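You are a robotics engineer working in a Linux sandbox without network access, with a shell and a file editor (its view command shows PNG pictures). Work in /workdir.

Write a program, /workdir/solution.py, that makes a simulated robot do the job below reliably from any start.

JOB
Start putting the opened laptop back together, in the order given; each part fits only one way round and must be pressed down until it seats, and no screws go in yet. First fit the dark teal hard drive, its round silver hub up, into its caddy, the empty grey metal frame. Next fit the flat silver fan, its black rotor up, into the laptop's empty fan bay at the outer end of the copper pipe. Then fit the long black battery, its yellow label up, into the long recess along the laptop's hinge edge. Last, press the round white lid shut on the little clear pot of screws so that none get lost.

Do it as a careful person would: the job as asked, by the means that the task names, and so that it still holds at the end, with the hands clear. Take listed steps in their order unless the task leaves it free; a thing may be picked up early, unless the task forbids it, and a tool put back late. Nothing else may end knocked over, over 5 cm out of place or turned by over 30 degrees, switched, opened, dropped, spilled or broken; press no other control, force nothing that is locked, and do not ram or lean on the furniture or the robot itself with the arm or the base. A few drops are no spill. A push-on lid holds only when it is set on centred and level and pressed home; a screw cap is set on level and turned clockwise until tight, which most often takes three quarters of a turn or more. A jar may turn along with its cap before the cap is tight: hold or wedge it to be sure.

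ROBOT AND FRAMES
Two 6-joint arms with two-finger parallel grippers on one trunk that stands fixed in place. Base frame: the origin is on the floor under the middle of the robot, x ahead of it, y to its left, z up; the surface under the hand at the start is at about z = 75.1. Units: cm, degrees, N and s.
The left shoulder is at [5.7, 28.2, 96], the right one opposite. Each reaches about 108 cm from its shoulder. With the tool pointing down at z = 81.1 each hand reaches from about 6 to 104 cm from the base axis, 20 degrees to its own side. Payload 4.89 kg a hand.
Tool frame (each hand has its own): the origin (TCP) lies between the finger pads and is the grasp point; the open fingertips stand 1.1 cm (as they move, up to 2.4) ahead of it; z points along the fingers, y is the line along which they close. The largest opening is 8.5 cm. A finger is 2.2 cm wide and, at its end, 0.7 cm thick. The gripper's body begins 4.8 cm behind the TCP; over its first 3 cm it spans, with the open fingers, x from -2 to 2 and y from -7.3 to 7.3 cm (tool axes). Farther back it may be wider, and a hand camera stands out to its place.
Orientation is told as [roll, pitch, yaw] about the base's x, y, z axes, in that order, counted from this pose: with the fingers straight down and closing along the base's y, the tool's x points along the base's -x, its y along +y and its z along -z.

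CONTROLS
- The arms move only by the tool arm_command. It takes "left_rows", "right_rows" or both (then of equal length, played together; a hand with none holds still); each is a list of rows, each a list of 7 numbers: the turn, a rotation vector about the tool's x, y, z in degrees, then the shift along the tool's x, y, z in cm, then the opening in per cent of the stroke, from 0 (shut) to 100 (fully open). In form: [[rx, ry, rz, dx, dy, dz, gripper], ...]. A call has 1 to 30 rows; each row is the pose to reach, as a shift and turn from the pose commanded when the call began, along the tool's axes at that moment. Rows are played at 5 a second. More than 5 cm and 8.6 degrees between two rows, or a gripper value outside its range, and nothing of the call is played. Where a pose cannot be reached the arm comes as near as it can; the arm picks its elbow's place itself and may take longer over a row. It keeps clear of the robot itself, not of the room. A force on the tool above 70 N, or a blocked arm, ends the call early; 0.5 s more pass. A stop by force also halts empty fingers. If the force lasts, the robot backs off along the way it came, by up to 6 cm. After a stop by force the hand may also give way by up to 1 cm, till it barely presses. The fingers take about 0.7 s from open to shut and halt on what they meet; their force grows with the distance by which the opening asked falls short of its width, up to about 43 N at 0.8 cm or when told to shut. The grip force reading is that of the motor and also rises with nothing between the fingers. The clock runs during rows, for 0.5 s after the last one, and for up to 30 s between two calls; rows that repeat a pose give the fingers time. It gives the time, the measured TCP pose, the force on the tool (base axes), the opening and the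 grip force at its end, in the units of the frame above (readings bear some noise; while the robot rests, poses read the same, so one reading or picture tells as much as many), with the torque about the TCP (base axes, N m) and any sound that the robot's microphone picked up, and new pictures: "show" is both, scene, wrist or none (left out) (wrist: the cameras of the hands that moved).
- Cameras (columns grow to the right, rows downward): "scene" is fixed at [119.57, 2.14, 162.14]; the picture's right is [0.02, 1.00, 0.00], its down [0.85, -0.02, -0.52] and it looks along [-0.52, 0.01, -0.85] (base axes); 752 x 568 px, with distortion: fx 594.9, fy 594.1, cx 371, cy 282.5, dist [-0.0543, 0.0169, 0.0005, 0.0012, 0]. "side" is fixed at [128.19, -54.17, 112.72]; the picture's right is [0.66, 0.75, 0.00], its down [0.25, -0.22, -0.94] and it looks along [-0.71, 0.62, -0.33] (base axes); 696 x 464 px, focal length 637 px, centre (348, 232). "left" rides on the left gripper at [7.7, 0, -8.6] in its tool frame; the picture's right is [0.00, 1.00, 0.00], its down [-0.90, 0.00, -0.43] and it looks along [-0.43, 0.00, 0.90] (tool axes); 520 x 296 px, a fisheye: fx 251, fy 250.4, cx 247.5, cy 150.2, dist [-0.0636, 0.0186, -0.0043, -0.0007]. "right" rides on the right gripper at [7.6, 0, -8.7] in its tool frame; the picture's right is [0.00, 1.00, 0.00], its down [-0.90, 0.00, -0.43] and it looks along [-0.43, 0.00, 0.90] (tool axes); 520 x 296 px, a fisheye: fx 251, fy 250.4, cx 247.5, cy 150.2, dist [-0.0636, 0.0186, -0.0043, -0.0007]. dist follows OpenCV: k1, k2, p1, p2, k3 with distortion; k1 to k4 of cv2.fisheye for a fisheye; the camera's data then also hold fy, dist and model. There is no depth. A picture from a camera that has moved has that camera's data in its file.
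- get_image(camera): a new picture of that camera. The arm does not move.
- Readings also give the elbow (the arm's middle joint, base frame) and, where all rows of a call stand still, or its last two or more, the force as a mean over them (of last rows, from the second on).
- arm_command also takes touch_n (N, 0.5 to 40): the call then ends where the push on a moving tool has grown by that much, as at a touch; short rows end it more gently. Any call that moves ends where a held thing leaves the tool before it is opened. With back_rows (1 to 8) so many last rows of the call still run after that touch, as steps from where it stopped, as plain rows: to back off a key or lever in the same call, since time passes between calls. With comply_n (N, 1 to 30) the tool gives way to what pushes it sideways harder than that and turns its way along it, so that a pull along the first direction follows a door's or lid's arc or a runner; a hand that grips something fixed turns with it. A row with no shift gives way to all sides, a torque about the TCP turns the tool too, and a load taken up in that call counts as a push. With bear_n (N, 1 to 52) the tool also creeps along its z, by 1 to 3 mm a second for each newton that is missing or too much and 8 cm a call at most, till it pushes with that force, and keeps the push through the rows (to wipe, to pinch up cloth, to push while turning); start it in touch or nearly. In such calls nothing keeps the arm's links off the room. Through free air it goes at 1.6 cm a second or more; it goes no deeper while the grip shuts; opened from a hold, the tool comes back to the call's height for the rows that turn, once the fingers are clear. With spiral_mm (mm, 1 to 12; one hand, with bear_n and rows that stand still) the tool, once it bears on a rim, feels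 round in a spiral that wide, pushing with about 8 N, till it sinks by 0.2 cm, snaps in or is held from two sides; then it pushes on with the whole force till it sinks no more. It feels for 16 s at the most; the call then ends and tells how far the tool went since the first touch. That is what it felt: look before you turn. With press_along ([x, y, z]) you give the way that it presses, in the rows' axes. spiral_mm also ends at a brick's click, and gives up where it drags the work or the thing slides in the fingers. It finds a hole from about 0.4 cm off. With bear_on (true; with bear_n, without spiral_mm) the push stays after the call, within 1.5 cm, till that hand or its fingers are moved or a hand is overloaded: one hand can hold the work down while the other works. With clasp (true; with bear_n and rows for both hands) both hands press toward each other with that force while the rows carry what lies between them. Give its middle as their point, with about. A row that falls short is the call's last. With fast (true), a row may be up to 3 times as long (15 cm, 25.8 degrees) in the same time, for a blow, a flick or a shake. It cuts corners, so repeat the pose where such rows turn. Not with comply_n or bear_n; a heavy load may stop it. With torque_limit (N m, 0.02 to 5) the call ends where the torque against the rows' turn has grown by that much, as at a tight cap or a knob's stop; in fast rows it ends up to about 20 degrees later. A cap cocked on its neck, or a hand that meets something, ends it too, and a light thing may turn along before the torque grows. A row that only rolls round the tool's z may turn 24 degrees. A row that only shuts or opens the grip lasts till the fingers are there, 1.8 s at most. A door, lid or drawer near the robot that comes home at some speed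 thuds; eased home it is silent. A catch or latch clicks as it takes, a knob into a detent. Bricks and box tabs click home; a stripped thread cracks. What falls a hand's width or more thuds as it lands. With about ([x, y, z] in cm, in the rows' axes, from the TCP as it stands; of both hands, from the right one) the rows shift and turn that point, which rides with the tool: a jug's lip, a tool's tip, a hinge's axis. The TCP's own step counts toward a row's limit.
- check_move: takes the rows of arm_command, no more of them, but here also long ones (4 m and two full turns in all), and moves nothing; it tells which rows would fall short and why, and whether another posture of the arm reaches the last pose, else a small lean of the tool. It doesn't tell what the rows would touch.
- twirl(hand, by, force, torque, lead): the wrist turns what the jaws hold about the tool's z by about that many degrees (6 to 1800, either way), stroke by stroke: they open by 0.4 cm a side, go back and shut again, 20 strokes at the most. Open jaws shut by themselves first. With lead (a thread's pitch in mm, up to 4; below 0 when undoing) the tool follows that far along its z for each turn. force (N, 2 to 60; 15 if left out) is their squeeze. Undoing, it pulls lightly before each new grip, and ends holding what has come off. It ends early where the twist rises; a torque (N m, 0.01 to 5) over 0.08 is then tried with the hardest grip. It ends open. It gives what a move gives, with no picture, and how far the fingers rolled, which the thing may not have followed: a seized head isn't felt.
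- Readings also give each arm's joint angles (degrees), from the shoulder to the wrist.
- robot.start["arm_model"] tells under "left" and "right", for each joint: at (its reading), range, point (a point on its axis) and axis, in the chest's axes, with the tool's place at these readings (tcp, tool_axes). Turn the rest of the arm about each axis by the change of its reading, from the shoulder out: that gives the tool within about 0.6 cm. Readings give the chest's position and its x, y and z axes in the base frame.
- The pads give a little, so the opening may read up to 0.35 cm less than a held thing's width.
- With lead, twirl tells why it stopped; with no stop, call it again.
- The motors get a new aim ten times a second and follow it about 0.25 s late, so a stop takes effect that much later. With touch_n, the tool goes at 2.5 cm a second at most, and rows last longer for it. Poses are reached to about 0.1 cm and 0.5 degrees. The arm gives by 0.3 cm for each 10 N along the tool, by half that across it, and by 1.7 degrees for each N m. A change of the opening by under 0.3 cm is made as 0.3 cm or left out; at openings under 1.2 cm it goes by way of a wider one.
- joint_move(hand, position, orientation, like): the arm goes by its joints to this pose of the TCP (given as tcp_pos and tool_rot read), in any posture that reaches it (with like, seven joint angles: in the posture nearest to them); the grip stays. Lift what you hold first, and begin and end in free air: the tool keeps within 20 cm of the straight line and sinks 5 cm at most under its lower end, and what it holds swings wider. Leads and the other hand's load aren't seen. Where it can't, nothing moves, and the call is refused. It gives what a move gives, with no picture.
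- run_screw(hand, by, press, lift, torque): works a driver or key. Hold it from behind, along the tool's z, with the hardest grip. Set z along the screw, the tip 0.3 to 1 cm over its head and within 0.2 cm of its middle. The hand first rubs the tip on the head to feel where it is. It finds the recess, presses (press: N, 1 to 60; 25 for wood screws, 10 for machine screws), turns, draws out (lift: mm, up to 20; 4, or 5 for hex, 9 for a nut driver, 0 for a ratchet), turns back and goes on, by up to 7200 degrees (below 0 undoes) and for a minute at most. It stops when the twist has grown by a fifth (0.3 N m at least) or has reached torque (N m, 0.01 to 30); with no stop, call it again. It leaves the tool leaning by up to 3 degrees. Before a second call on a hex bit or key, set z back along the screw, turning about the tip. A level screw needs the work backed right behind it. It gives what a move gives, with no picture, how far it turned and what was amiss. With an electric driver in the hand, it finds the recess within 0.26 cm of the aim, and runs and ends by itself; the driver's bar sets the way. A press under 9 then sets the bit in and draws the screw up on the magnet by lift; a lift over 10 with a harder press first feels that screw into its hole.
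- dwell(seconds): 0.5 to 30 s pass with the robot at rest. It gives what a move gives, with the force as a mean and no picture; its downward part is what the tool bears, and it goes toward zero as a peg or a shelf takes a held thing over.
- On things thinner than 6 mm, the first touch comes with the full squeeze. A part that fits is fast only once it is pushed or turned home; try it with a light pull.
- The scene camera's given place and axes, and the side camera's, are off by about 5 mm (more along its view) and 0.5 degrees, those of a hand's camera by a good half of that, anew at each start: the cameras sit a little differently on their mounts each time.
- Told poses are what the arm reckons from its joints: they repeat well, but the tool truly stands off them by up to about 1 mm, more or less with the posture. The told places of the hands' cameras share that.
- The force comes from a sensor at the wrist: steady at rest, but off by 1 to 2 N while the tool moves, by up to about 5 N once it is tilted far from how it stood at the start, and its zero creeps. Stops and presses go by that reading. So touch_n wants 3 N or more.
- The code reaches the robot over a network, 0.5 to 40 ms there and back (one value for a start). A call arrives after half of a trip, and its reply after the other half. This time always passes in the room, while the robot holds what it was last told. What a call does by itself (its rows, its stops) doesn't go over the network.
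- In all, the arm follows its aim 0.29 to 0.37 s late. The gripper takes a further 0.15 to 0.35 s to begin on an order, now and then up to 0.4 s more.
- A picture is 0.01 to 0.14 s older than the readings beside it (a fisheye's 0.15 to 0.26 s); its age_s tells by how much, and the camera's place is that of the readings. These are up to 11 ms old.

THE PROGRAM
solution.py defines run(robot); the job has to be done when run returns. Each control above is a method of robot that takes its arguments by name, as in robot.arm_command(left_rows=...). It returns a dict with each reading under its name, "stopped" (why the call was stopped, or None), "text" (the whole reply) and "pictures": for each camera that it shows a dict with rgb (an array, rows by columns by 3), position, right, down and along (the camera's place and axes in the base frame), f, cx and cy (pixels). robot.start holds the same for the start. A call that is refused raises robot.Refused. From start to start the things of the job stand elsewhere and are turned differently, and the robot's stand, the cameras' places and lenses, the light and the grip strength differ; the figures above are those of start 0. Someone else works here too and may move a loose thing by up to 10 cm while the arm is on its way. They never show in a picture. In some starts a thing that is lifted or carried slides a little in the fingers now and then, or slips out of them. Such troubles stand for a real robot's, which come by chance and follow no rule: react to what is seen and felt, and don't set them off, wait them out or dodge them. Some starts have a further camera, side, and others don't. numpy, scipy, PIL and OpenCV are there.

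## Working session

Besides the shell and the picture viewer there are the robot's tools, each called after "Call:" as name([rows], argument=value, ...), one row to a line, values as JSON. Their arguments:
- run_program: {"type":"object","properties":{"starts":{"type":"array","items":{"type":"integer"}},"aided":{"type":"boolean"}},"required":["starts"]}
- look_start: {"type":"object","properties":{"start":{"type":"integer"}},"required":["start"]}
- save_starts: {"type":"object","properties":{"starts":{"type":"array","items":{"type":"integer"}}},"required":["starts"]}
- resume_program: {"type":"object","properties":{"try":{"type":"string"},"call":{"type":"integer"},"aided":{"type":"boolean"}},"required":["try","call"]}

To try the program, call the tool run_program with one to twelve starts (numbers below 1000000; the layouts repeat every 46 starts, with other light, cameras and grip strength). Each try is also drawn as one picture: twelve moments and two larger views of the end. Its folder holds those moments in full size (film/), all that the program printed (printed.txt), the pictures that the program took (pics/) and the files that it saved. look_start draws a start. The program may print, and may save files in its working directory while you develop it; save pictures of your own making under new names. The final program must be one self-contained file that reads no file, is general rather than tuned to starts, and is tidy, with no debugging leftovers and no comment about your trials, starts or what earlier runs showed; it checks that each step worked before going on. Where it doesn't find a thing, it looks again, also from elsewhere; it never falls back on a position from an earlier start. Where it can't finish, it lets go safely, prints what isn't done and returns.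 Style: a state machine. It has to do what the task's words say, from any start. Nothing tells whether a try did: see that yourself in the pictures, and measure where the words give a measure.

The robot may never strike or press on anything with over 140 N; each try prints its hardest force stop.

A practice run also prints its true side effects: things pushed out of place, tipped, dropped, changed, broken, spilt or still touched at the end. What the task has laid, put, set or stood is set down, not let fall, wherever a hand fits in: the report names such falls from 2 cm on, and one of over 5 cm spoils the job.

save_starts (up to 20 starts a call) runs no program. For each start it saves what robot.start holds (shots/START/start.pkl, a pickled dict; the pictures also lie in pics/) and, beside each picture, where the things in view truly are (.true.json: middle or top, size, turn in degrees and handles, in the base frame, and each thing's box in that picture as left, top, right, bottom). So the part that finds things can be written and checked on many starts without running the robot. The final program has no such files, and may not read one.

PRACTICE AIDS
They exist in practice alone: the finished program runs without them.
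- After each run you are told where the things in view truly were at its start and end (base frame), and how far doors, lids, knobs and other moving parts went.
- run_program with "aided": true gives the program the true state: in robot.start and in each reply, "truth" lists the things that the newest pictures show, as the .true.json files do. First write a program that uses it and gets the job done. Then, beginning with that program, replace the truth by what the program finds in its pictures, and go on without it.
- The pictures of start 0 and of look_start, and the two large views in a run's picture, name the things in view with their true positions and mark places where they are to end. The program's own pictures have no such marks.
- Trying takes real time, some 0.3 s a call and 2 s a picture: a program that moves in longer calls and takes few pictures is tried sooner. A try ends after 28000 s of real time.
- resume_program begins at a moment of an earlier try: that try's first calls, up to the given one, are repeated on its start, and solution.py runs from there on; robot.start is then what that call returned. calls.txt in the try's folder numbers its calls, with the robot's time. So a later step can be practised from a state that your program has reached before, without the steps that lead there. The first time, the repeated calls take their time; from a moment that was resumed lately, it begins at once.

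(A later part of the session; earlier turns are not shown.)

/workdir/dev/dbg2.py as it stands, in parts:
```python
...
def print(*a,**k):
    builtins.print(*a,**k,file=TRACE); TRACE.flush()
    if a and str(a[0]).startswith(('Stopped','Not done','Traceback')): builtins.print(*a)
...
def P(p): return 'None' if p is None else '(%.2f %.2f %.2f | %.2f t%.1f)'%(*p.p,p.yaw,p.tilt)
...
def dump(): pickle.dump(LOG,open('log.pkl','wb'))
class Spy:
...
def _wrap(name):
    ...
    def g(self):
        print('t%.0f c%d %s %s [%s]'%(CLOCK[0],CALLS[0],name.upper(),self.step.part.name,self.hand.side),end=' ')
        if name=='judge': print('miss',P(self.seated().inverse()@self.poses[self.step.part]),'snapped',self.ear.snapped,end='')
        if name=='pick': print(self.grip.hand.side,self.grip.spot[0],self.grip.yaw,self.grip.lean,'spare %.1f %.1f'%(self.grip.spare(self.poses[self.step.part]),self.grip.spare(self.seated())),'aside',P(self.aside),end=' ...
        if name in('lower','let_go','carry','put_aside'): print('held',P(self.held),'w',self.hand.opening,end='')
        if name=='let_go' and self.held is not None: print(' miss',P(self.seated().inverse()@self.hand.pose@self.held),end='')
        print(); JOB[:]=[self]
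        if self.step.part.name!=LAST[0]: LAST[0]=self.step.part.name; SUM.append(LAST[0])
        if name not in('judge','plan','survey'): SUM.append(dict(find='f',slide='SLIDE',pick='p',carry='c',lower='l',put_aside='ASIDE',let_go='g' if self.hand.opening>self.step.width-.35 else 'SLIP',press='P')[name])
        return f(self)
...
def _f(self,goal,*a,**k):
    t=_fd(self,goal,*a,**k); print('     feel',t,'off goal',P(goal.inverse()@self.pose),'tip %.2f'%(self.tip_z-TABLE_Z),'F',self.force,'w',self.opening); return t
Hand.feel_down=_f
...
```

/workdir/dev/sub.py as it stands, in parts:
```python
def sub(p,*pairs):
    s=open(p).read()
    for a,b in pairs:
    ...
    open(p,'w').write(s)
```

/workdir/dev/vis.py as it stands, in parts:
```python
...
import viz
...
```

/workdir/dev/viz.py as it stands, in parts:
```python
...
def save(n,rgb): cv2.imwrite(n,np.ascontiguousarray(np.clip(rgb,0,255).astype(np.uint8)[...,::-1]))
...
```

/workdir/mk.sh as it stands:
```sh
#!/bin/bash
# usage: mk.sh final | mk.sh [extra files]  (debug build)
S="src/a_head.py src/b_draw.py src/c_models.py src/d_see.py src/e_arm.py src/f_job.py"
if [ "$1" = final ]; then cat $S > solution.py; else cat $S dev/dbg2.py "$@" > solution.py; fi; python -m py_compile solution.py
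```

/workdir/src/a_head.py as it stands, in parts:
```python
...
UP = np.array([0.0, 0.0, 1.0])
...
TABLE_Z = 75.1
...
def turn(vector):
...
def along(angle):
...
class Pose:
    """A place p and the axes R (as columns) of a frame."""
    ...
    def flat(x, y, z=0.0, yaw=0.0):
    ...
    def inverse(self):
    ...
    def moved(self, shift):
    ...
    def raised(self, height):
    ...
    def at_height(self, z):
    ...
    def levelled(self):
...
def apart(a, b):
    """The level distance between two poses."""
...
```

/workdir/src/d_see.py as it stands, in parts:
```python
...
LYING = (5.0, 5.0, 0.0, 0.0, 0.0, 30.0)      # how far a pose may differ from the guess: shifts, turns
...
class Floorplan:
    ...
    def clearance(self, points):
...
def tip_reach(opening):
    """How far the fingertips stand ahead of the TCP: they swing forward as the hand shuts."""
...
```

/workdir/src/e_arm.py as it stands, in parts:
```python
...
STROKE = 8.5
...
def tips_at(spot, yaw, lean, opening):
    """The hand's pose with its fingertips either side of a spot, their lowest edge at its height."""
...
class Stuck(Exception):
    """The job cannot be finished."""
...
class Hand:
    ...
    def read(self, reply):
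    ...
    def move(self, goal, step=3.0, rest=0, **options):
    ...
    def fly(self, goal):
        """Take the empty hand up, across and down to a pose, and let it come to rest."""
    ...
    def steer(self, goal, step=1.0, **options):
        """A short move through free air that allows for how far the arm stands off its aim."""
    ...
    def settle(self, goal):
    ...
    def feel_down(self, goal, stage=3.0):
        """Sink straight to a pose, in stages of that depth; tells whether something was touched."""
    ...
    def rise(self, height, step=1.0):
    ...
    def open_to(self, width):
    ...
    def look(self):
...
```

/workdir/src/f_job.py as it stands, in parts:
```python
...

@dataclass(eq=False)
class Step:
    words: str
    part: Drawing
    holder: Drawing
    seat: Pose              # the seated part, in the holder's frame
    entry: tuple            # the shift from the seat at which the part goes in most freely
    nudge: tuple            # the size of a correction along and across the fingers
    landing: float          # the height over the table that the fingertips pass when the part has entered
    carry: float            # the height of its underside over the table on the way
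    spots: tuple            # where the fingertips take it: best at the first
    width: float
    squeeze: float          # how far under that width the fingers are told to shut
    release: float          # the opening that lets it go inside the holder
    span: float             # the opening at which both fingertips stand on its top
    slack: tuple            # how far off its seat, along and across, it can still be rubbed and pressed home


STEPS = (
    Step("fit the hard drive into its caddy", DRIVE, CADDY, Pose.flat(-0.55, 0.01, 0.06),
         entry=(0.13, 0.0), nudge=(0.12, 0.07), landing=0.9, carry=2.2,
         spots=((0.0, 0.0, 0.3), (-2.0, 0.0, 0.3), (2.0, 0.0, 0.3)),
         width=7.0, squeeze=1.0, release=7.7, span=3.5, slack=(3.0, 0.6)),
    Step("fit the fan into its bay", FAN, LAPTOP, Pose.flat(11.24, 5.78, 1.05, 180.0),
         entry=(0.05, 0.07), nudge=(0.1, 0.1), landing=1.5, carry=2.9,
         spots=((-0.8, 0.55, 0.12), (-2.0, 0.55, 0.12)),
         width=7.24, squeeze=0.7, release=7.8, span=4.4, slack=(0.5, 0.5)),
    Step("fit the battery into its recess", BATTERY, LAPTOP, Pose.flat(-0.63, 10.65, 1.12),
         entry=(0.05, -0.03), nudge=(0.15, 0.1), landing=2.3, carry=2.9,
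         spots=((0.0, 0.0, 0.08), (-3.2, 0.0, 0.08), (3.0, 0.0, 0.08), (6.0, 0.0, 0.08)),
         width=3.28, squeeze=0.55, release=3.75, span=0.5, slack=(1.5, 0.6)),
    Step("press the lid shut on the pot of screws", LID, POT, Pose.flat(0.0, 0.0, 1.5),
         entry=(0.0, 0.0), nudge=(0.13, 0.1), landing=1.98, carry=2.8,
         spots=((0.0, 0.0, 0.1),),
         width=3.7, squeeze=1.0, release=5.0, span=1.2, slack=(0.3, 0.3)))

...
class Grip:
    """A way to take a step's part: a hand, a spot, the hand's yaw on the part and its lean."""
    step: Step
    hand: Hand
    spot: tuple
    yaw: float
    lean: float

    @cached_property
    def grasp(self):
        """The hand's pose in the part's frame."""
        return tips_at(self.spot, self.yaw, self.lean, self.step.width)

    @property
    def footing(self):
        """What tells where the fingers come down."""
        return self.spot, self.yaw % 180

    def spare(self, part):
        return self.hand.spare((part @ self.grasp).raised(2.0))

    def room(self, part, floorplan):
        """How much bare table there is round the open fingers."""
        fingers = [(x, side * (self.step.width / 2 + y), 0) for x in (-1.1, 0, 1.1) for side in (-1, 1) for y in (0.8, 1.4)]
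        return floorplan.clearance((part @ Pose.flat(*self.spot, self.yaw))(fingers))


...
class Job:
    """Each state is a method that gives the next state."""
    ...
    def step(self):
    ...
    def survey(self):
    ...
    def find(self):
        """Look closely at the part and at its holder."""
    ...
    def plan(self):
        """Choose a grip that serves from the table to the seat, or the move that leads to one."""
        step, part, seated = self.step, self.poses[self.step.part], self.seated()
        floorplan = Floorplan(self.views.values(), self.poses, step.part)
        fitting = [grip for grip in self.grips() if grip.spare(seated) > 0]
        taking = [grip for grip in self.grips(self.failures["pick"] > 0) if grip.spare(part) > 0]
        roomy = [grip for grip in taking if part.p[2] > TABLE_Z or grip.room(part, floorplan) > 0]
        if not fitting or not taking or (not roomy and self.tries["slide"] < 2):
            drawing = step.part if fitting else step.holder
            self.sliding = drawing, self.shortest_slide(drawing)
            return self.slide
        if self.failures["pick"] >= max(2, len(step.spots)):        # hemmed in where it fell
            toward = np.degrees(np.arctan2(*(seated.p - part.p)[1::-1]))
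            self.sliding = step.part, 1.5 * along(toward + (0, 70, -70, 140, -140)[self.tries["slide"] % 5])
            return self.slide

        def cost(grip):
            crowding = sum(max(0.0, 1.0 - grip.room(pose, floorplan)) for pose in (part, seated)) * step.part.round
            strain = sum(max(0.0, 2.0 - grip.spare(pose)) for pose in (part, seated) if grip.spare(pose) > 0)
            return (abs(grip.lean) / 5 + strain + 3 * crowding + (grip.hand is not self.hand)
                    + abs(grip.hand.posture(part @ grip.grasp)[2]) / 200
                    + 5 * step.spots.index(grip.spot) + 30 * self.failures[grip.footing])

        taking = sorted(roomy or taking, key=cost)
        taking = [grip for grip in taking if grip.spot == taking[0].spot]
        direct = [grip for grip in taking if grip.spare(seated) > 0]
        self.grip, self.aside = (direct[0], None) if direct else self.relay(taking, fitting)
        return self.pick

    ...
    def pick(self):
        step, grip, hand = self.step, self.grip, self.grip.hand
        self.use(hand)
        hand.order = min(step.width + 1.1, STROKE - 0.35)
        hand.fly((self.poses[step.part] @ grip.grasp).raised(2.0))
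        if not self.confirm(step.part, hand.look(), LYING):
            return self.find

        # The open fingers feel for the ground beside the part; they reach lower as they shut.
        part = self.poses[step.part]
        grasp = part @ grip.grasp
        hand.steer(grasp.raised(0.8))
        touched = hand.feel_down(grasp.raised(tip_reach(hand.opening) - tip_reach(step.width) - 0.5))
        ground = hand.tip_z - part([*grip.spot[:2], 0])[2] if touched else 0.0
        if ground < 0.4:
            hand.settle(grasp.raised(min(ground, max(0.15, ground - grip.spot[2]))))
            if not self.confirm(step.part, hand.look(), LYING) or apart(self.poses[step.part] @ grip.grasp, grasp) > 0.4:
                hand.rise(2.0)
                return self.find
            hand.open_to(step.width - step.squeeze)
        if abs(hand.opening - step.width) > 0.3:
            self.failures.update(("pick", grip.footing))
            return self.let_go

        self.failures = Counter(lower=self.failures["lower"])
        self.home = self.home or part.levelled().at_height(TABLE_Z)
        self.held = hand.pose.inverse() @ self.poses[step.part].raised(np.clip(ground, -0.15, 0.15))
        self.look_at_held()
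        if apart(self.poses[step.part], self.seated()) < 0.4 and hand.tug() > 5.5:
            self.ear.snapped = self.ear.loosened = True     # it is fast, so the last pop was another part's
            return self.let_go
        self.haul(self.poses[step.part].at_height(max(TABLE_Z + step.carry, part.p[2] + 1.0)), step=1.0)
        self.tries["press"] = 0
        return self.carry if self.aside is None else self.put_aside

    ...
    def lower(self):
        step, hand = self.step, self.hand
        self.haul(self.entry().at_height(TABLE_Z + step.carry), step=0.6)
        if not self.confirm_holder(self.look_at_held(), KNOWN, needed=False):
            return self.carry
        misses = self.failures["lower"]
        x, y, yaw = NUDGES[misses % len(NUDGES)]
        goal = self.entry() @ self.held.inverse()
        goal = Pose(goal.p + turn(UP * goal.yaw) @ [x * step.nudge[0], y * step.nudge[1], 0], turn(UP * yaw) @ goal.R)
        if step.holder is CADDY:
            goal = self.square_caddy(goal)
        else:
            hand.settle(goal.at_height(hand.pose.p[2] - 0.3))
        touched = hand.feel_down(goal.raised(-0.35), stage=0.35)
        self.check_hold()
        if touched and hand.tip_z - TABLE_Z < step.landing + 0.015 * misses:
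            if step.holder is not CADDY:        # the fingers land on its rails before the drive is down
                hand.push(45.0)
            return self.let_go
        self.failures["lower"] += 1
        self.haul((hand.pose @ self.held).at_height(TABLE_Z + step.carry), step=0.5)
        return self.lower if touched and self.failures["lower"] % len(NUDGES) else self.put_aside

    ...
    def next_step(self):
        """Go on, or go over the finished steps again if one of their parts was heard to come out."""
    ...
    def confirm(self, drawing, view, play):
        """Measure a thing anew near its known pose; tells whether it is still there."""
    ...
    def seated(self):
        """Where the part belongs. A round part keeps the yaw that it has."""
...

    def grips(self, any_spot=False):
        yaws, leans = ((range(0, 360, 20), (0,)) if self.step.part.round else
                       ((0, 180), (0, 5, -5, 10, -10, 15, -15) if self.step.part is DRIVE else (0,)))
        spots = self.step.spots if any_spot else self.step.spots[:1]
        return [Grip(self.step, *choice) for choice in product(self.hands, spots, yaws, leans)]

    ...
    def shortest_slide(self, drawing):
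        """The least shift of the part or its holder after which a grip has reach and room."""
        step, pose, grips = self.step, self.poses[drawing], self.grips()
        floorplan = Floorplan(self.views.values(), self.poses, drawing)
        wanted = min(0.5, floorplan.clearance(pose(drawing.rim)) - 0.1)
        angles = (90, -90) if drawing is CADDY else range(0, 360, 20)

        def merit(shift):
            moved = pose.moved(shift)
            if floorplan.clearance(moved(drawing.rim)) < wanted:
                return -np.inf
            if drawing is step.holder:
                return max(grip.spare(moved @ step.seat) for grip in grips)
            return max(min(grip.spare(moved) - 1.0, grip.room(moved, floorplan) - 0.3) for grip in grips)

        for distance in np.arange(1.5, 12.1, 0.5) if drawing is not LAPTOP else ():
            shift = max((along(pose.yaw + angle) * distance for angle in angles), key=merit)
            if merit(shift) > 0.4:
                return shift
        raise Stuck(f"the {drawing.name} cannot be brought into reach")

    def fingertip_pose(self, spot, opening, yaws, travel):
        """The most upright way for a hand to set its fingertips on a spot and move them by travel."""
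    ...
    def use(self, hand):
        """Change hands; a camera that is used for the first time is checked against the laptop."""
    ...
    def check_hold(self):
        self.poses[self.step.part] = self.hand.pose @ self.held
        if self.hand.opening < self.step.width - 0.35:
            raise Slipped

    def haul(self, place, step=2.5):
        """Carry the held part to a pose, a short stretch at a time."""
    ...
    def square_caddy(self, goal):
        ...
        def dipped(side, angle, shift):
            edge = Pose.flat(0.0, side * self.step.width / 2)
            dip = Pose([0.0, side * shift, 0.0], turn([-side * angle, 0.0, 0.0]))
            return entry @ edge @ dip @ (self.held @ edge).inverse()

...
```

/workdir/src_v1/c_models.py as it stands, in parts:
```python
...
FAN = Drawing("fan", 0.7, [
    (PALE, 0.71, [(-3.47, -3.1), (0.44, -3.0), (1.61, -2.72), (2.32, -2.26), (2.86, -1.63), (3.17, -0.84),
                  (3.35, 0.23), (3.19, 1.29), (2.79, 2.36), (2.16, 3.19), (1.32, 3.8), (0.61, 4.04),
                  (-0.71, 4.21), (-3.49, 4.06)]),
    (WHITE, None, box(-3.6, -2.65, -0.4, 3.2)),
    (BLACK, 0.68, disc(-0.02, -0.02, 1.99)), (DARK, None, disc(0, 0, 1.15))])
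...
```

```bash
cd /workdir && sed -n 38,75p runs/028_start73/trace.txt | cut -c1-140; echo; sed -n 66,100p runs/028_start51/trace.txt | cut -c1-140; echo; sed -n 313,330p runs/028_start73/trace.txt | cut -c1-140
```

```text
DROP drop (3.96 22.87 1.85 | 0.58 t0.0)
t165 c95 LET_GO fan [left] held (0.84 -0.56 -1.70 | -0.44 t0.4) w 7.24 miss (4.06 22.78 1.83 | 0.04 t0.4)
t168 c97 FIND fan [left] 
     v25 REC fan (66.05 20.99 75.66 | -90.02 t9.4) fit 0.93 shown 1.00 [0.91, 0.93, 0.93, 0.11]
     v26 laptop (49.66 13.34 75.10 | 91.08 t0.0) fit 0.93 shown 1.38 moved 0.01 [ 0.09  0.24 -0.43  0.02 -0.18 -0.23]
t186 c109 JUDGE fan [left] miss (3.90 22.31 -0.49 | -1.10 t9.4) snapped False
t186 c109 PLAN fan [left] 
t186 c109 PICK fan [left] left -0.8 0 0 spare 22.0 10.6 aside None
     v29 fan (66.02 21.04 75.66 | -91.19 t9.4) fit 0.86 shown 1.00 moved 0.05 
     feel True off goal (0.01 0.27 1.35 | -0.03 t0.3) tip 1.64 F [ 1.  -0.3  1. ] w 8.2
t196 c114 LET_GO fan [left] held None w 8.2
t199 c116 FIND fan [left] 
     v30 REC fan (66.05 20.99 75.66 | -90.00 t10.1) fit 0.95 shown 1.00 [0.95, 0.95, 0.18, 0.18, 0.95, 0.12]
     v31 laptop (49.66 13.34 75.10 | 91.31 t0.0) fit 0.94 shown 1.36 moved 0.00 [ 0.06  0.25 -0.45  0.07 -0.06 -0.42]
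t217 c129 JUDGE fan [left] miss (3.97 22.34 -0.49 | -1.31 t10.1) snapped False
t217 c129 PLAN fan [left] 
t217 c129 PICK fan [left] left -2.0 0 0 spare 21.7 10.0 aside None
     v34 fan (66.04 20.96 75.66 | -89.98 t10.1) fit 0.91 shown 1.00 moved 0.03 
     feel True off goal (-0.03 0.27 1.43 | -0.22 t0.2) tip 1.72 F [ 0.  -0.1  1.3] w 8.2
t227 c134 LET_GO fan [left] held None w 8.2
t230 c136 FIND fan [left] 
     v35 REC fan (66.02 21.00 75.66 | -89.79 t10.0) fit 0.95 shown 1.00 [0.95, 0.95, 0.19, 0.17, 0.95, 0.12]
     v36 laptop (49.67 13.33 75.10 | 90.94 t0.0) fit 0.95 shown 1.38 moved 0.01 [ 0.1   0.25 -0.44  0.06 -0.2  -0.09]
t249 c149 JUDGE fan [left] miss (3.84 22.25 -0.49 | -0.72 t10.0) snapped False
t249 c149 PLAN fan [left] 
t249 c149 SLIDE fan [left] 
     v39 fan (66.06 20.99 75.67 | -90.20 t10.0) fit 0.99 shown 0.70 moved 0.04 
     feel True off goal (0.00 0.03 0.75 | 0.19 t0.1) tip 1.50 F [ 0.7 -0.6  0.6] w 4.4
t262 c156 FIND fan [left] 
     v40 REC fan (65.15 21.14 75.59 | -90.53 t8.6) fit 0.95 shown 1.00 [0.95, 0.95, 0.26, 0.24, 0.95, 0.22]
     v41 laptop (49.66 13.32 75.10 | 91.11 t0.0) fit 0.93 shown 1.37 moved 0.01 [ 0.06  0.25 -0.45  0.06 -0.11 -0.24]
t279 c169 JUDGE fan [left] miss (3.72 21.42 -0.56 | -1.63 t8.6) snapped False
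t279 c169 PLAN fan [left] 
t279 c169 PICK fan [left] left -0.8 0 0 spare 21.8 10.6 aside None
     v44 fan (65.12 21.07 75.58 | -90.56 t8.6) fit 0.89 shown 1.00 moved 0.08 
     feel True off goal (-0.05 0.35 1.85 | -0.11 t0.2) tip 2.05 F [-0.2  1.2  3.1] w 8.25
t288 c174 LET_GO fan [left] held None w 8.25
t292 c176 FIND fan [left] 

DROP drop (1.83 19.28 1.85 | -2.70 t0.0)
t233 c135 LET_GO fan [left] held (0.95 -0.52 -1.61 | -0.42 t0.4) w 7.24 miss (1.88 19.23 1.83 | -3.04 t0.3)
t236 c137 FIND fan [left] 
     v33 REC fan (67.49 23.12 76.27 | -91.99 t16.4) fit 0.99 shown 1.00 [0.99, 0.99, 0.08, 0.1, 0.99, 0.23]
     v34 laptop (54.62 13.43 75.10 | 91.27 t0.0) fit 0.95 shown 1.42 moved 0.01 [ 0.02 -0.07 -0.69 -0.21  0.1   0.01]
t254 c149 JUDGE fan [left] miss (1.84 18.87 0.12 | -3.26 t16.4) snapped False
t254 c149 PLAN fan [left] 
t254 c149 PICK fan [left] left -0.8 0 0 spare 19.0 15.2 aside None
     v37 fan (67.53 23.11 76.26 | -91.86 t16.4) fit 0.96 shown 1.00 moved 0.03 
     feel True off goal (0.03 -0.39 1.53 | 0.03 t0.3) tip 2.16 F [-1.5 -1.2  1.6] w 8.19
t265 c155 LET_GO fan [left] held None w 8.19
t268 c157 FIND fan [left] 
     v38 REC fan (67.45 23.06 76.26 | -91.73 t16.4) fit 0.99 shown 1.00 [0.99, 0.99, 0.07, 0.08, 0.99, 0.22]
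     v39 laptop (54.62 13.44 75.10 | 91.36 t0.0) fit 0.94 shown 1.40 moved 0.01 [ 0.02 -0.06 -0.71 -0.2   0.1  -0.08]
t287 c170 JUDGE fan [left] miss (1.94 18.84 0.11 | -3.09 t16.4) snapped False
t287 c170 PLAN fan [left] 
t287 c170 PICK fan [left] left -2.0 0 0 spare 19.4 14.7 aside None
     v42 fan (67.54 23.07 76.23 | -91.69 t16.4) fit 0.98 shown 1.00 moved 0.09 
     feel True off goal (0.06 -0.41 1.55 | 0.03 t0.2) tip 2.14 F [-1.1 -0.8  1.7] w 8.19
t298 c175 LET_GO fan [left] held None w 8.19
t301 c177 FIND fan [left] 
     v43 REC fan (67.45 23.06 76.28 | -91.67 t16.3) fit 0.99 shown 1.00 [0.99, 0.99, 0.07, 0.08, 0.99, 0.23]
     v44 laptop (54.62 13.43 75.10 | 91.36 t0.0) fit 0.95 shown 1.41 moved 0.02 [ 0.02 -0.06 -0.69 -0.22  0.1  -0.08]
t320 c190 JUDGE fan [left] miss (1.92 18.83 0.13 | -3.04 t16.3) snapped False
t320 c190 PLAN fan [left] 
t320 c190 SLIDE fan [left] 
     v47 fan (67.46 23.09 76.28 | -91.51 t16.3) fit 0.99 shown 0.85 moved 0.03 
     feel True off goal (0.01 -0.06 0.87 | 0.07 t0.3) tip 2.22 F [-0.4  0.4  1.6] w 4.45
t333 c197 FIND fan [left] 
     v48 REC fan (67.24 22.97 76.23 | -91.27 t16.8) fit 0.96 shown 1.00 [0.45, 0.96, 0.1, 0.09, 0.33, 0.32]
     v49 laptop (54.60 13.44 75.10 | 91.17 t0.0) fit 0.95 shown 1.41 moved 0.02 [ 0.04 -0.04 -0.7  -0.21  0.05  0.1 ]
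t350 c210 JUDGE fan [left] miss (1.96 18.61 0.08 | -2.44 t16.8) snapped False
t350 c210 PLAN fan [left] 
t350 c210 PICK fan [left] left -0.8 0 0 spare 19.1 15.2 aside None
     v52 fan (67.24 22.92 76.23 | -91.69 t16.8) fit 0.98 shown 1.00 moved 0.05 

DROP drop (-0.14 0.49 1.78 | 0.60 t0.0)
t1054 c676 LET_GO battery [left] held (-3.25 0.05 -2.40 | 179.80 t0.2) w 3.32 miss (-0.13 0.47 1.75 | 0.32 t0.1)
t1057 c678 FIND battery [left] 
     v170 REC battery (36.93 12.45 75.63 | 91.59 t4.3) fit 0.95 shown 1.00 [0.08, 0.95, 0.08, 0.1, 0.61, 0.07]
     v171 laptop (49.67 13.34 75.10 | 91.15 t0.0) fit 0.94 shown 1.38 moved 0.04 [ 0.08  0.25 -0.43  0.07 -0.12 -0.28]
t1074 c690 JUDGE battery [left] miss (0.00 2.11 -0.59 | 0.44 t4.3) snapped False
t1074 c690 PLAN battery [left] 
t1074 c690 PICK battery [left] left 0.0 180 0 spare 10.3 13.4 aside None
     v174 battery (36.88 12.24 75.62 | 91.78 t4.3) fit 0.82 shown 0.89 moved 0.22 
     feel True off goal (0.00 0.09 0.80 | -0.19 t0.2) tip 0.90 F [0.3 0.9 2.3] w 4.4
     v175 battery (36.88 12.23 75.62 | 91.66 t4.3) fit 0.96 shown 0.75 moved 0.01 
t1091 c700 LET_GO battery [left] held None w 2.72
t1094 c702 FIND battery [left] 
     v176 REC battery (36.33 12.27 75.10 | 91.41 t0.0) fit 1.00 shown 1.00 [1.0, 1.0, 1.0, 1.0, 0.08, 0.07, 0.99, 1.0]
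     v177 laptop (49.66 13.33 75.10 | 91.04 t0.0) fit 0.93 shown 1.38 moved 0.01 [ 0.09  0.23 -0.43  0.03 -0.14 -0.2 ]
t1113 c715 JUDGE battery [left] miss (-0.19 2.70 -1.12 | 0.38 t0.0) snapped False
t1113 c715 PLAN battery [left] 
```

```bash
cd /workdir && python dev/show.py 028_start58 11,12 1.5 raw && cp tmp/a.png tmp/b1.png && python dev/show.py 028_start73 25,176 1.5 raw && cp tmp/a.png tmp/b2.png && python dev/show.py 028_start51 33,37 1.5 raw && python -c "
from PIL import Image
ims=[Image.open(f'/workdir/tmp/{n}.png') for n in ('b1','b2','a')]
W=max(i.width for i in ims);H=sum(i.height for i in ims);o=Image.new('RGB',(W,H));y=0
for i in ims:o.paste(i,(0,y));y+=i.height
o.save('/workdir/tmp/c.png')"
```

```text
(no output)
```

View /workdir/tmp/c.png

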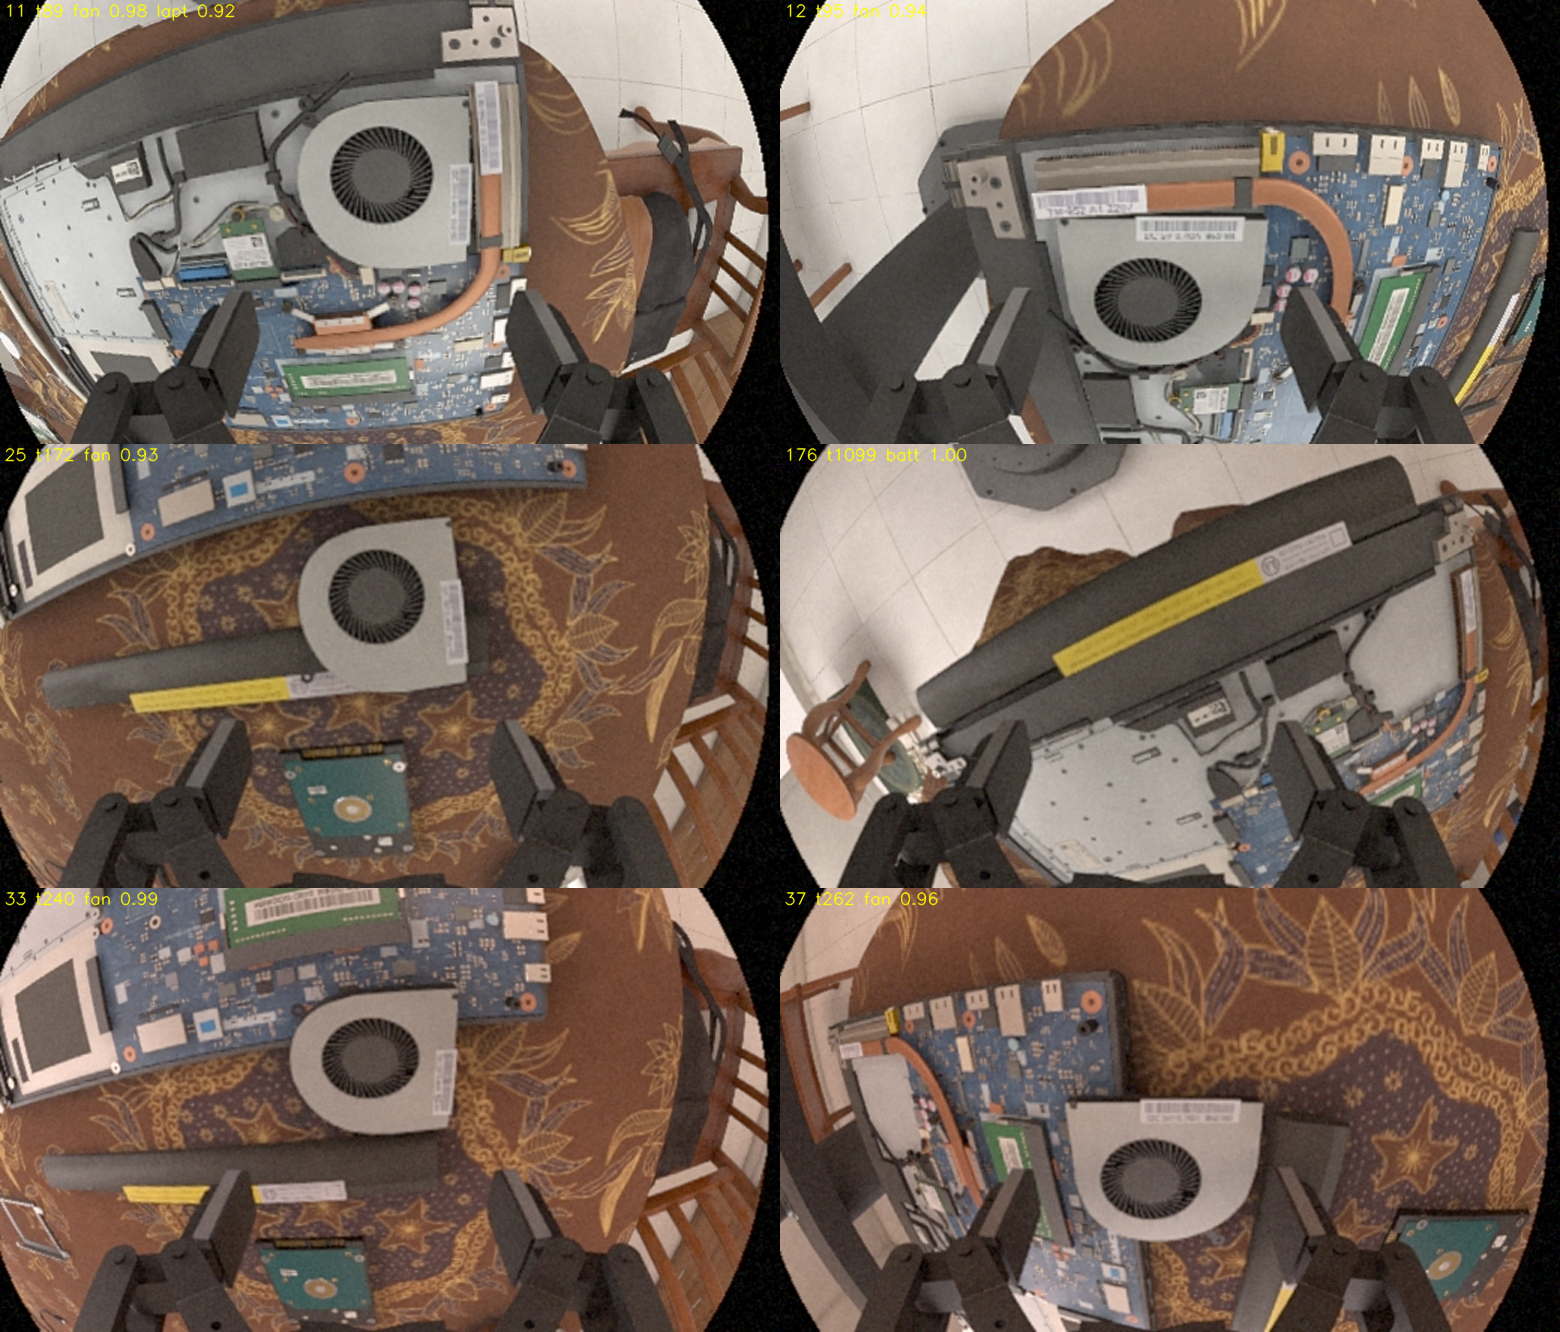

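```bash
cd /workdir && sed -n 38,50p runs/028_start58/calls.txt | cut -c1-200; cat > dev/x8.py <<'E'

def run(robot):
    import builtins
    R=Spy(robot); J=Job(R)
    try:
        J.hands[0].order=STROKE
        J.survey(); J.todo=[STEPS[1]]; J.next_step()
        def miss():
            J.find(); builtins.print('miss',P(J.seated().inverse()@J.poses[FAN]),J.ear.snapped)
        miss()
        for opening,yaw,depth,dist,ang in ((4.4,0,.25,1.5,0),(4.4,90,.1,1.5,0),(0,0,.25,1.5,0),(5.2,0,.5,1.5,0)):
            pose=J.poses[FAN]; seated=J.seated(); h=J.hand
            way=(seated.p-pose.p)*[1,1,0]
            if np.linalg.norm(way)<.25: break
            way=turn(UP*ang)@way/np.linalg.norm(way)
            hand,start=J.fingertip_pose(pose([0,0,.7]),opening,[pose.yaw+yaw,pose.yaw+yaw+180],way*dist)
            h.order=opening; h.fly(start.raised(1.5)); h.feel_down(start.raised(-.5))
            builtins.print('try',opening,yaw,depth,'tip %.2f'%(h.tip_z-TABLE_Z))
            h.move(h.aim.raised(-depth),step=.1,rest=1)
            p0=h.pose.p
            for k in range(6):
                builtins.print('   ',np.round(pose.R.T@(h.pose.p-p0),2),np.round(pose.R.T@h.force,1))
                h.move(h.aim.moved(way*dist/5),step=.1,rest=1)
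            h.look(); h.rise(2.5); miss()
    except Exception: traceback.print_exc()
    dump()
E
./mk.sh dev/x8.py
```

```text
38 75.2 s arm_command
39 77.4 s arm_command
40 79.7 s arm_command
41 81.6 s arm_command
42 83.6 s arm_command
43 84.9 s arm_command
44 87.8 s arm_command
45 89.0 s arm_command
46 89.1 s get_image
47 93.2 s arm_command
48 94.7 s arm_command
49 94.7 s get_image
50 95.8 s arm_command
```

Call:
resume_program(try="028_start58", call=46)

```text
start 58: the program ran to its end; ended at 229 s after 81 calls; force stops 0; side effects: none; picture: runs/030_start58/film.png
truly, at the start (base frame, cm): drive caddy middle [78.7, 7.7, 75.4], turned 168.0 degrees; opened laptop middle [49.6, 13.3, 76.5], turned -89.0 degrees; screw pot middle [60.3, -9.0, 76.1], turned -90.0 degrees; screw pot lid middle [57.0, -18.0, 75.4], turned -90.0 degrees; toothbrush middle [54.9, -8.3, 75.8], turned 23.0 degrees; solid state drive middle [75.5, -33.0, 75.4], turned -98.0 degrees; 4 GB memory module middle [55.9, 21.2, 76.6], turned -89.0 degrees; steel parts dish middle [90.0, 33.0, 76.6], turned -90.0 degrees; hard drive middle [79.0, 18.0, 75.4], turned 0.0 degrees; copper heat sink middle [47.3, 24.5, 76.6], turned -89.0 degrees; laptop battery middle [68.6, 11.4, 75.5], turned -90.0 degrees; wireless card middle [46.8, 18.1, 76.7], turned -89.0 degrees; 8 GB memory module middle [82.0, -40.0, 75.2], turned -78.0 degrees; fan rotor middle [91.0, 16.0, 75.4], turned to 0.0 degrees (shut 0.0, open 360.0); laptop screen lid middle [49.7, 13.3, 75.3], turned to -0.0 degrees (shut 0.0, open 130.0); laptop fan middle [91.6, 15.8, 75.4], turned -90.0 degrees
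truly, at the end (base frame, cm): drive caddy middle [78.7, 7.7, 75.4], turned 168.0 degrees; opened laptop middle [49.6, 13.3, 76.5], turned -89.0 degrees; screw pot middle [60.3, -9.0, 76.1], turned -90.0 degrees; laptop fan middle [44.9, 24.1, 76.5], turned -91.0 degrees; fan rotor middle [44.3, 24.3, 76.5], turned to 13.9 degrees (shut 0.0, open 360.0); copper heat sink middle [47.3, 24.5, 76.6], turned -89.0 degrees; wireless card middle [46.8, 18.1, 76.7], turned -89.0 degrees; wireless card screw middle [45.3, 18.0, 76.6], turned -89.0 degrees; 4 GB memory module middle [55.9, 21.2, 76.6], turned -89.0 degrees; laptop screen lid middle [49.7, 13.3, 75.3], turned to -0.0 degrees (shut 0.0, open 130.0); laptop battery middle [68.6, 11.4, 75.5], turned -90.0 degrees; hard drive middle [79.0, 18.0, 75.4], turned 0.0 degrees; toothbrush middle [54.9, -8.3, 75.8], turned 23.0 degrees; screw pot lid middle [57.0, -18.0, 75.4], turned -90.0 degrees; steel parts dish middle [90.0, 33.0, 76.6], turned -90.0 degrees; solid state drive middle [75.5, -33.0, 75.4], turned -98.0 degrees
truly, parts that move: fan rotor turns from 0 (shut) to 360 (open) degrees: 0 at the start, -0.3 to 13.9 on the way, 13.9 at the end; laptop screen lid turns from 0 (shut) to 130 (open) degrees: -0 at the start, -0 to -0 on the way, -0 at the end
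miss (0.15 0.79 -0.04 | -3.52 t0.5) False
try 4.4 0 0.25 tip 1.79
    [0. 0. 0.] [-2.1  0.1  6.1]
    [-0.02 -0.19 -0.01] [0.2 2.8 5.4]
    [-0.07 -0.56 -0.01] [0.4 2.6 5.2]
    [-0.08 -0.85 -0.03] [1.  3.3 4.2]
    [-0.12 -1.14 -0.03] [0.7 3.3 4.5]
    [-0.15 -1.48 -0.13] [-0.   2.4  3.6]
miss (0.14 0.73 0.02 | -3.18 t0.9) False
try 4.4 90 0.1 tip 1.77
    [0. 0. 0.] [0.8 0.3 3.8]
    [-0.08 -0.23  0.02] [-0.3  0.6  3.9]
    [-0.07 -0.51 -0.01] [0.7 1.8 3.4]
    [-0.15 -0.84 -0.  ] [0.3 1.4 2.9]
    [-0.15 -1.16 -0.01] [0.4 1.4 3.6]
    [-0.17 -1.41 -0.  ] [0.4 2.8 4.1]
miss (0.18 0.71 -0.05 | -2.49 t0.7) False
try 0 0 0.25 tip 1.67
    [0. 0. 0.] [-0.1 -0.7  6.7]
    [-0.02 -0.08 -0.  ] [0.7 4.3 7.5]
    [-0.04 -0.34 -0.  ] [0.2 3.8 7.1]
    [-0.1  -0.57  0.  ] [2.3 3.  6.9]
    [-0.18 -0.91 -0.02] [2.6 4.  7.5]
    [-0.23 -1.13  0.08] [2.4 5.1 8.7]
miss (0.19 0.69 -0.01 | -2.22 t0.9) False
try 5.2 0 0.5 tip 1.75
    [0. 0. 0.] [ 1.3 -2.3 17.1]
    [-0.02 -0.    0.08] [0.3 0.1 0.4]
    [-0.1  -0.19  0.12] [0.3 0.3 0.3]
    [-0.22 -0.54  0.16] [0.2 0.7 0.7]
    [-0.26 -0.8   0.16] [0.6 1.3 0.8]
    [-0.32 -1.13  0.15] [0.3 0.6 0.4]
miss (0.20 0.71 0.01 | -2.46 t1.0) False
```

```bash
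cd /workdir && cat dev/sub.py && cp -r src src_v2
cat > tmp/e1.py <<'E'
exec(open('/workdir/dev/sub.py').read())
sub('src/f_job.py',
('''@dataclass(eq=False)
class Step:''','''@dataclass(frozen=True)
class Hold:
    """Where the fingertips take a part, in its frame."""
    spot: tuple
    width: float
    yaw: float = 0.0        # a hold that is turned does not fit into the holder
    offset: float = 0.0     # the open fingers come down so far off centre, and rake the part over as they shut


@dataclass(eq=False)
class Step:'''),
('''    spots: tuple            # where the fingertips take it: best at the first
    width: float
    squeeze: float          # how far under that width''','''    holds: tuple            # the first is the best; the others serve where a finger finds no room
    squeeze: float          # how far under its width'''),
('''         spots=((0.0, 0.0, 0.3), (-2.0, 0.0, 0.3), (2.0, 0.0, 0.3)),
         width=7.0, squeeze''','''         holds=tuple(Hold((x, 0.0, 0.3), 7.0) for x in (0.0, -2.0, 2.0)),
         squeeze'''),
('''         spots=((-0.8, 0.55, 0.12), (-2.0, 0.55, 0.12)),
         width=7.24, squeeze''','''         holds=(Hold((-0.8, 0.55, 0.12), 7.24), Hold((-2.2, 0.55, 0.12), 7.24, offset=-0.35),
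                Hold((-0.07, 0.25, 0.12), 6.85, yaw=90.0), Hold((-0.8, 0.55, 0.12), 7.24, offset=0.35)),
         squeeze'''),
('''         spots=((0.0, 0.0, 0.08), (-3.2, 0.0, 0.08), (3.0, 0.0, 0.08), (6.0, 0.0, 0.08)),
         width=3.28, squeeze''','''         holds=tuple(Hold((x, 0.0, 0.08), 3.28) for x in (0.0, -3.2, 3.0, 6.0)),
         squeeze'''),
('''         spots=((0.0, 0.0, 0.1),),
         width=3.7, squeeze''','''         holds=(Hold((0.0, 0.0, 0.1), 3.7),),
         squeeze'''),
('''    """A way to take a step's part: a hand, a spot, the hand's yaw on the part and its lean."""
    step: Step
    hand: Hand
    spot: tuple
''','''    """A way to take a part: a hand, a hold, the hand's yaw on that hold and its lean."""
    hand: Hand
    hold: Hold
'''),
('''        return tips_at(self.spot, self.yaw, self.lean, self.step.width)''',
'''        hold = self.hold
        return tips_at(hold.spot, hold.yaw + self.yaw, self.lean, hold.width).moved(hold.offset * along(hold.yaw + 90))'''),
('''        return self.spot, self.yaw % 180''','''        return self.hold, self.yaw % 180'''),
('''        fingers = [(x, side * (self.step.width / 2 + y), 0) for x in (-1.1, 0, 1.1) for side in (-1, 1) for y in (0.8, 1.4)]
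        return floorplan.clearance((part @ Pose.flat(*self.spot, self.yaw))(fingers))''',
'''        hold = self.hold
        fingers = [(x, side * (hold.width / 2 + y), 0) for x, y, side in product((-1.1, 0, 1.1), (0.8, 1.4), (-1, 1))]
        return floorplan.clearance((part @ Pose.flat(*hold.spot, hold.yaw + self.yaw))(fingers))'''),
('''        if not fitting or not taking or (not roomy and self.tries["slide"] < 2):
            drawing = step.part if fitting else step.holder
            self.sliding = drawing, self.shortest_slide(drawing)
            return self.slide
        if self.failures["pick"] >= max(2, len(step.spots)):        # hemmed in where it fell
            toward = np.degrees(np.arctan2(*(seated.p - part.p)[1::-1]))
            self.sliding = step.part, 1.5 * along(toward + (0, 70, -70, 140, -140)[self.tries["slide"] % 5])
            return self.slide
''','''        if not fitting or not taking or (not roomy and self.tries["slide"] < 2):
            drawing = step.part if fitting else step.holder
            shift = self.shortest_slide(drawing)
            if shift is not None:
                self.sliding = drawing, shift
                return self.slide
            if not fitting or not taking:
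                raise Stuck(f"the {drawing.name} cannot be brought into reach")
        if self.failures["pick"] >= max(2, len(step.holds)):
            # It is hemmed in: on the holder it goes toward its seat, beside the holder away from it.
            way = np.degrees(np.arctan2(*(seated.p - part.p)[1::-1])) + 180 * (part.p[2] <= TABLE_Z)
            self.sliding = step.part, 1.5 * along(way + (0, 70, -70, 140, -140)[self.tries["slide"] % 5])
            return self.slide
'''),
('''5 * step.spots.index(grip.spot)''','''5 * step.holds.index(grip.hold)'''),
('''        taking = [grip for grip in taking if grip.spot == taking[0].spot]
        direct = [grip for grip in taking if grip.spare(seated) > 0]''','''        taking = [grip for grip in taking if grip.hold is taking[0].hold]
        direct = [grip for grip in taking if grip.spare(seated) > 0 and not grip.hold.yaw]'''),
('''        step, grip, hand = self.step, self.grip, self.grip.hand
        self.use(hand)
        hand.order = min(step.width + 1.1, STROKE - 0.35)
        hand.fly((self.poses[step.part] @ grip.grasp).raised(2.0))''','''        step, grip, hold, hand = self.step, self.grip, self.grip.hold, self.grip.hand
        self.use(hand)
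        hand.order = min(hold.width + 1.1, STROKE - 0.35)
        hand.fly(self.poses[step.part] @ grip.grasp.raised(2.0))'''),
('''        grasp = part @ grip.grasp
        hand.steer(grasp.raised(0.8))
        touched = hand.feel_down(grasp.raised(tip_reach(hand.opening) - tip_reach(step.width) - 0.5))
        ground = hand.tip_z - part([*grip.spot[:2], 0])[2] if touched else 0.0
        if ground < 0.4:
            hand.settle(grasp.raised(min(ground, max(0.15, ground - grip.spot[2]))))
            if not self.confirm(step.part, hand.look(), LYING) or apart(self.poses[step.part] @ grip.grasp, grasp) > 0.4:
                hand.rise(2.0)
                return self.find
            hand.open_to(step.width - step.squeeze)
        if abs(hand.opening - step.width) > 0.3:''','''        hand.steer(part @ grip.grasp.raised(0.8))
        touched = hand.feel_down(part @ grip.grasp.raised(tip_reach(hand.opening) - tip_reach(hold.width) - 0.5))
        ground = hand.tips_over(part) if touched else 0.0
        if ground < (0.55 if hold.offset else 0.4):
            hand.settle(part @ grip.grasp.raised(min(ground, max(0.15, ground - hold.spot[2]))))
            if not (self.confirm(step.part, hand.look(), LYING)
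                    and apart(self.poses[step.part] @ grip.grasp, part @ grip.grasp) < 0.4):
                hand.rise(2.0)
                return self.find
            hand.open_to(hold.width - step.squeeze)
        if abs(hand.opening - hold.width) > 0.3:'''),
('''        self.held = hand.pose.inverse() @ self.poses[step.part].raised(np.clip(ground, -0.15, 0.15))
''','''        raked = Pose.flat(0.0, hold.offset, np.clip(ground, -0.15, 0.15))
        self.held = hand.pose.inverse() @ self.poses[step.part] @ raked
'''),
('''        self.haul(self.poses[step.part].at_height(max(TABLE_Z + step.carry, part.p[2] + 1.0)), step=1.0)''',
'''        self.haul(self.poses[step.part].levelled().at_height(max(TABLE_Z + step.carry, part.p[2] + 1.0)), step=1.0)'''),
('''hand.tip_z - TABLE_Z < step.landing''','''hand.tips_over(Pose.flat(0, 0, TABLE_Z)) < step.landing'''),
('''    def grips(self, any_spot=False):''','''    def grips(self, any_hold=False):'''),
('''        spots = self.step.spots if any_spot else self.step.spots[:1]
        return [Grip(self.step, *choice) for choice in product(self.hands, spots, yaws, leans)]''',
'''        holds = self.step.holds if any_hold else self.step.holds[:1]
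        return [Grip(*choice) for choice in product(self.hands, holds, yaws, leans)]'''),
('''after which a grip has reach and room."""''','''after which a grip has reach and room, or None."""'''),
('''                return shift
        raise Stuck(f"the {drawing.name} cannot be brought into reach")''','''                return shift
        return None'''),
('''self.hand.opening < self.step.width - 0.35''','''self.hand.opening < self.grip.hold.width - 0.35'''),
('''side * self.step.width / 2)''','''side * self.grip.hold.width / 2)'''),
)
sub('src/e_arm.py',
('''    @property
    def tip_z(self):
        """The height of the fingertips' lowest edge."""
        return self.pose([0, 0, -tip_reach(self.opening)])[2] - 1.1 * abs(self.pose.R[2, 0])''',
'''    def tips_over(self, frame):
        """The height of the fingertips' lowest edge in a frame."""
        pose = frame.inverse() @ self.pose
        return pose([0, 0, -tip_reach(self.opening)])[2] - 1.1 * abs(pose.R[2, 0])'''))
sub('dev/dbg2.py',
("self.grip.hand.side,self.grip.spot[0],","self.grip.hand.side,'hold',self.step.holds.index(self.grip.hold),"),
("dict(find='f',slide='SLIDE',pick='p',carry='c',lower='l',put_aside='ASIDE',let_go='g' if self.hand.opening>self.step.width-.35 else 'SLIP',press='P')",
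 "dict(find='f',slide='SLIDE',pick='p'+(str(self.step.holds.index(self.grip.hold) or '') if name=='pick' else ''),carry='c',lower='l',put_aside='ASIDE',let_go='g' if name!='let_go' or self.hand.opening>self.grip.hold.width-.35 else 'SLIP' if self.held is not None else 'shut',press='P')"),
("(self.tip_z-TABLE_Z)","(self.tips_over(Pose.flat(0,0,TABLE_Z)))"))
E
python tmp/e1.py && sed -i 's/^PARTS=.*/PARTS=((STEPS[1],22),)/' dev/x7.py && ./mk.sh dev/x7.py && grep -n "\.width\|\.spots\|tip_z" src/*.py
```

```text
def sub(p,*pairs):
    s=open(p).read()
    for a,b in pairs:
        assert s.count(a)==1,(p,a,s.count(a)); s=s.replace(a,b)
    open(p,'w').write(s)
src/f_job.py:67:        return tips_at(hold.spot, hold.yaw + self.yaw, self.lean, hold.width).moved(hold.offset * along(hold.yaw + 90))
src/f_job.py:80:        fingers = [(x, side * (hold.width / 2 + y), 0) for x, y, side in product((-1.1, 0, 1.1), (0.8, 1.4), (-1, 1))]
src/f_job.py:228:        hand.order = min(hold.width + 1.1, STROKE - 0.35)
src/f_job.py:236:        touched = hand.feel_down(part @ grip.grasp.raised(tip_reach(hand.opening) - tip_reach(hold.width) - 0.5))
src/f_job.py:244:            hand.open_to(hold.width - step.squeeze)
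src/f_job.py:245:        if abs(hand.opening - hold.width) > 0.3:
src/f_job.py:509:        if self.hand.opening < self.grip.hold.width - 0.35:
src/f_job.py:536:            edge = Pose.flat(0.0, side * self.grip.hold.width / 2)
```

```bash
cd /workdir && python - <<'E'
exec(open('/workdir/dev/sub.py').read())
sub('src/f_job.py',('''        return tips_at(hold.spot, hold.yaw + self.yaw, self.lean, hold.width).moved(hold.offset * along(hold.yaw + 90))''','''        return tips_at(hold.spot, hold.yaw + self.yaw, self.lean, hold.width).moved([0.0, hold.offset, 0.0])'''))
E
./mk.sh dev/x7.py
```

```text
(no output)
```

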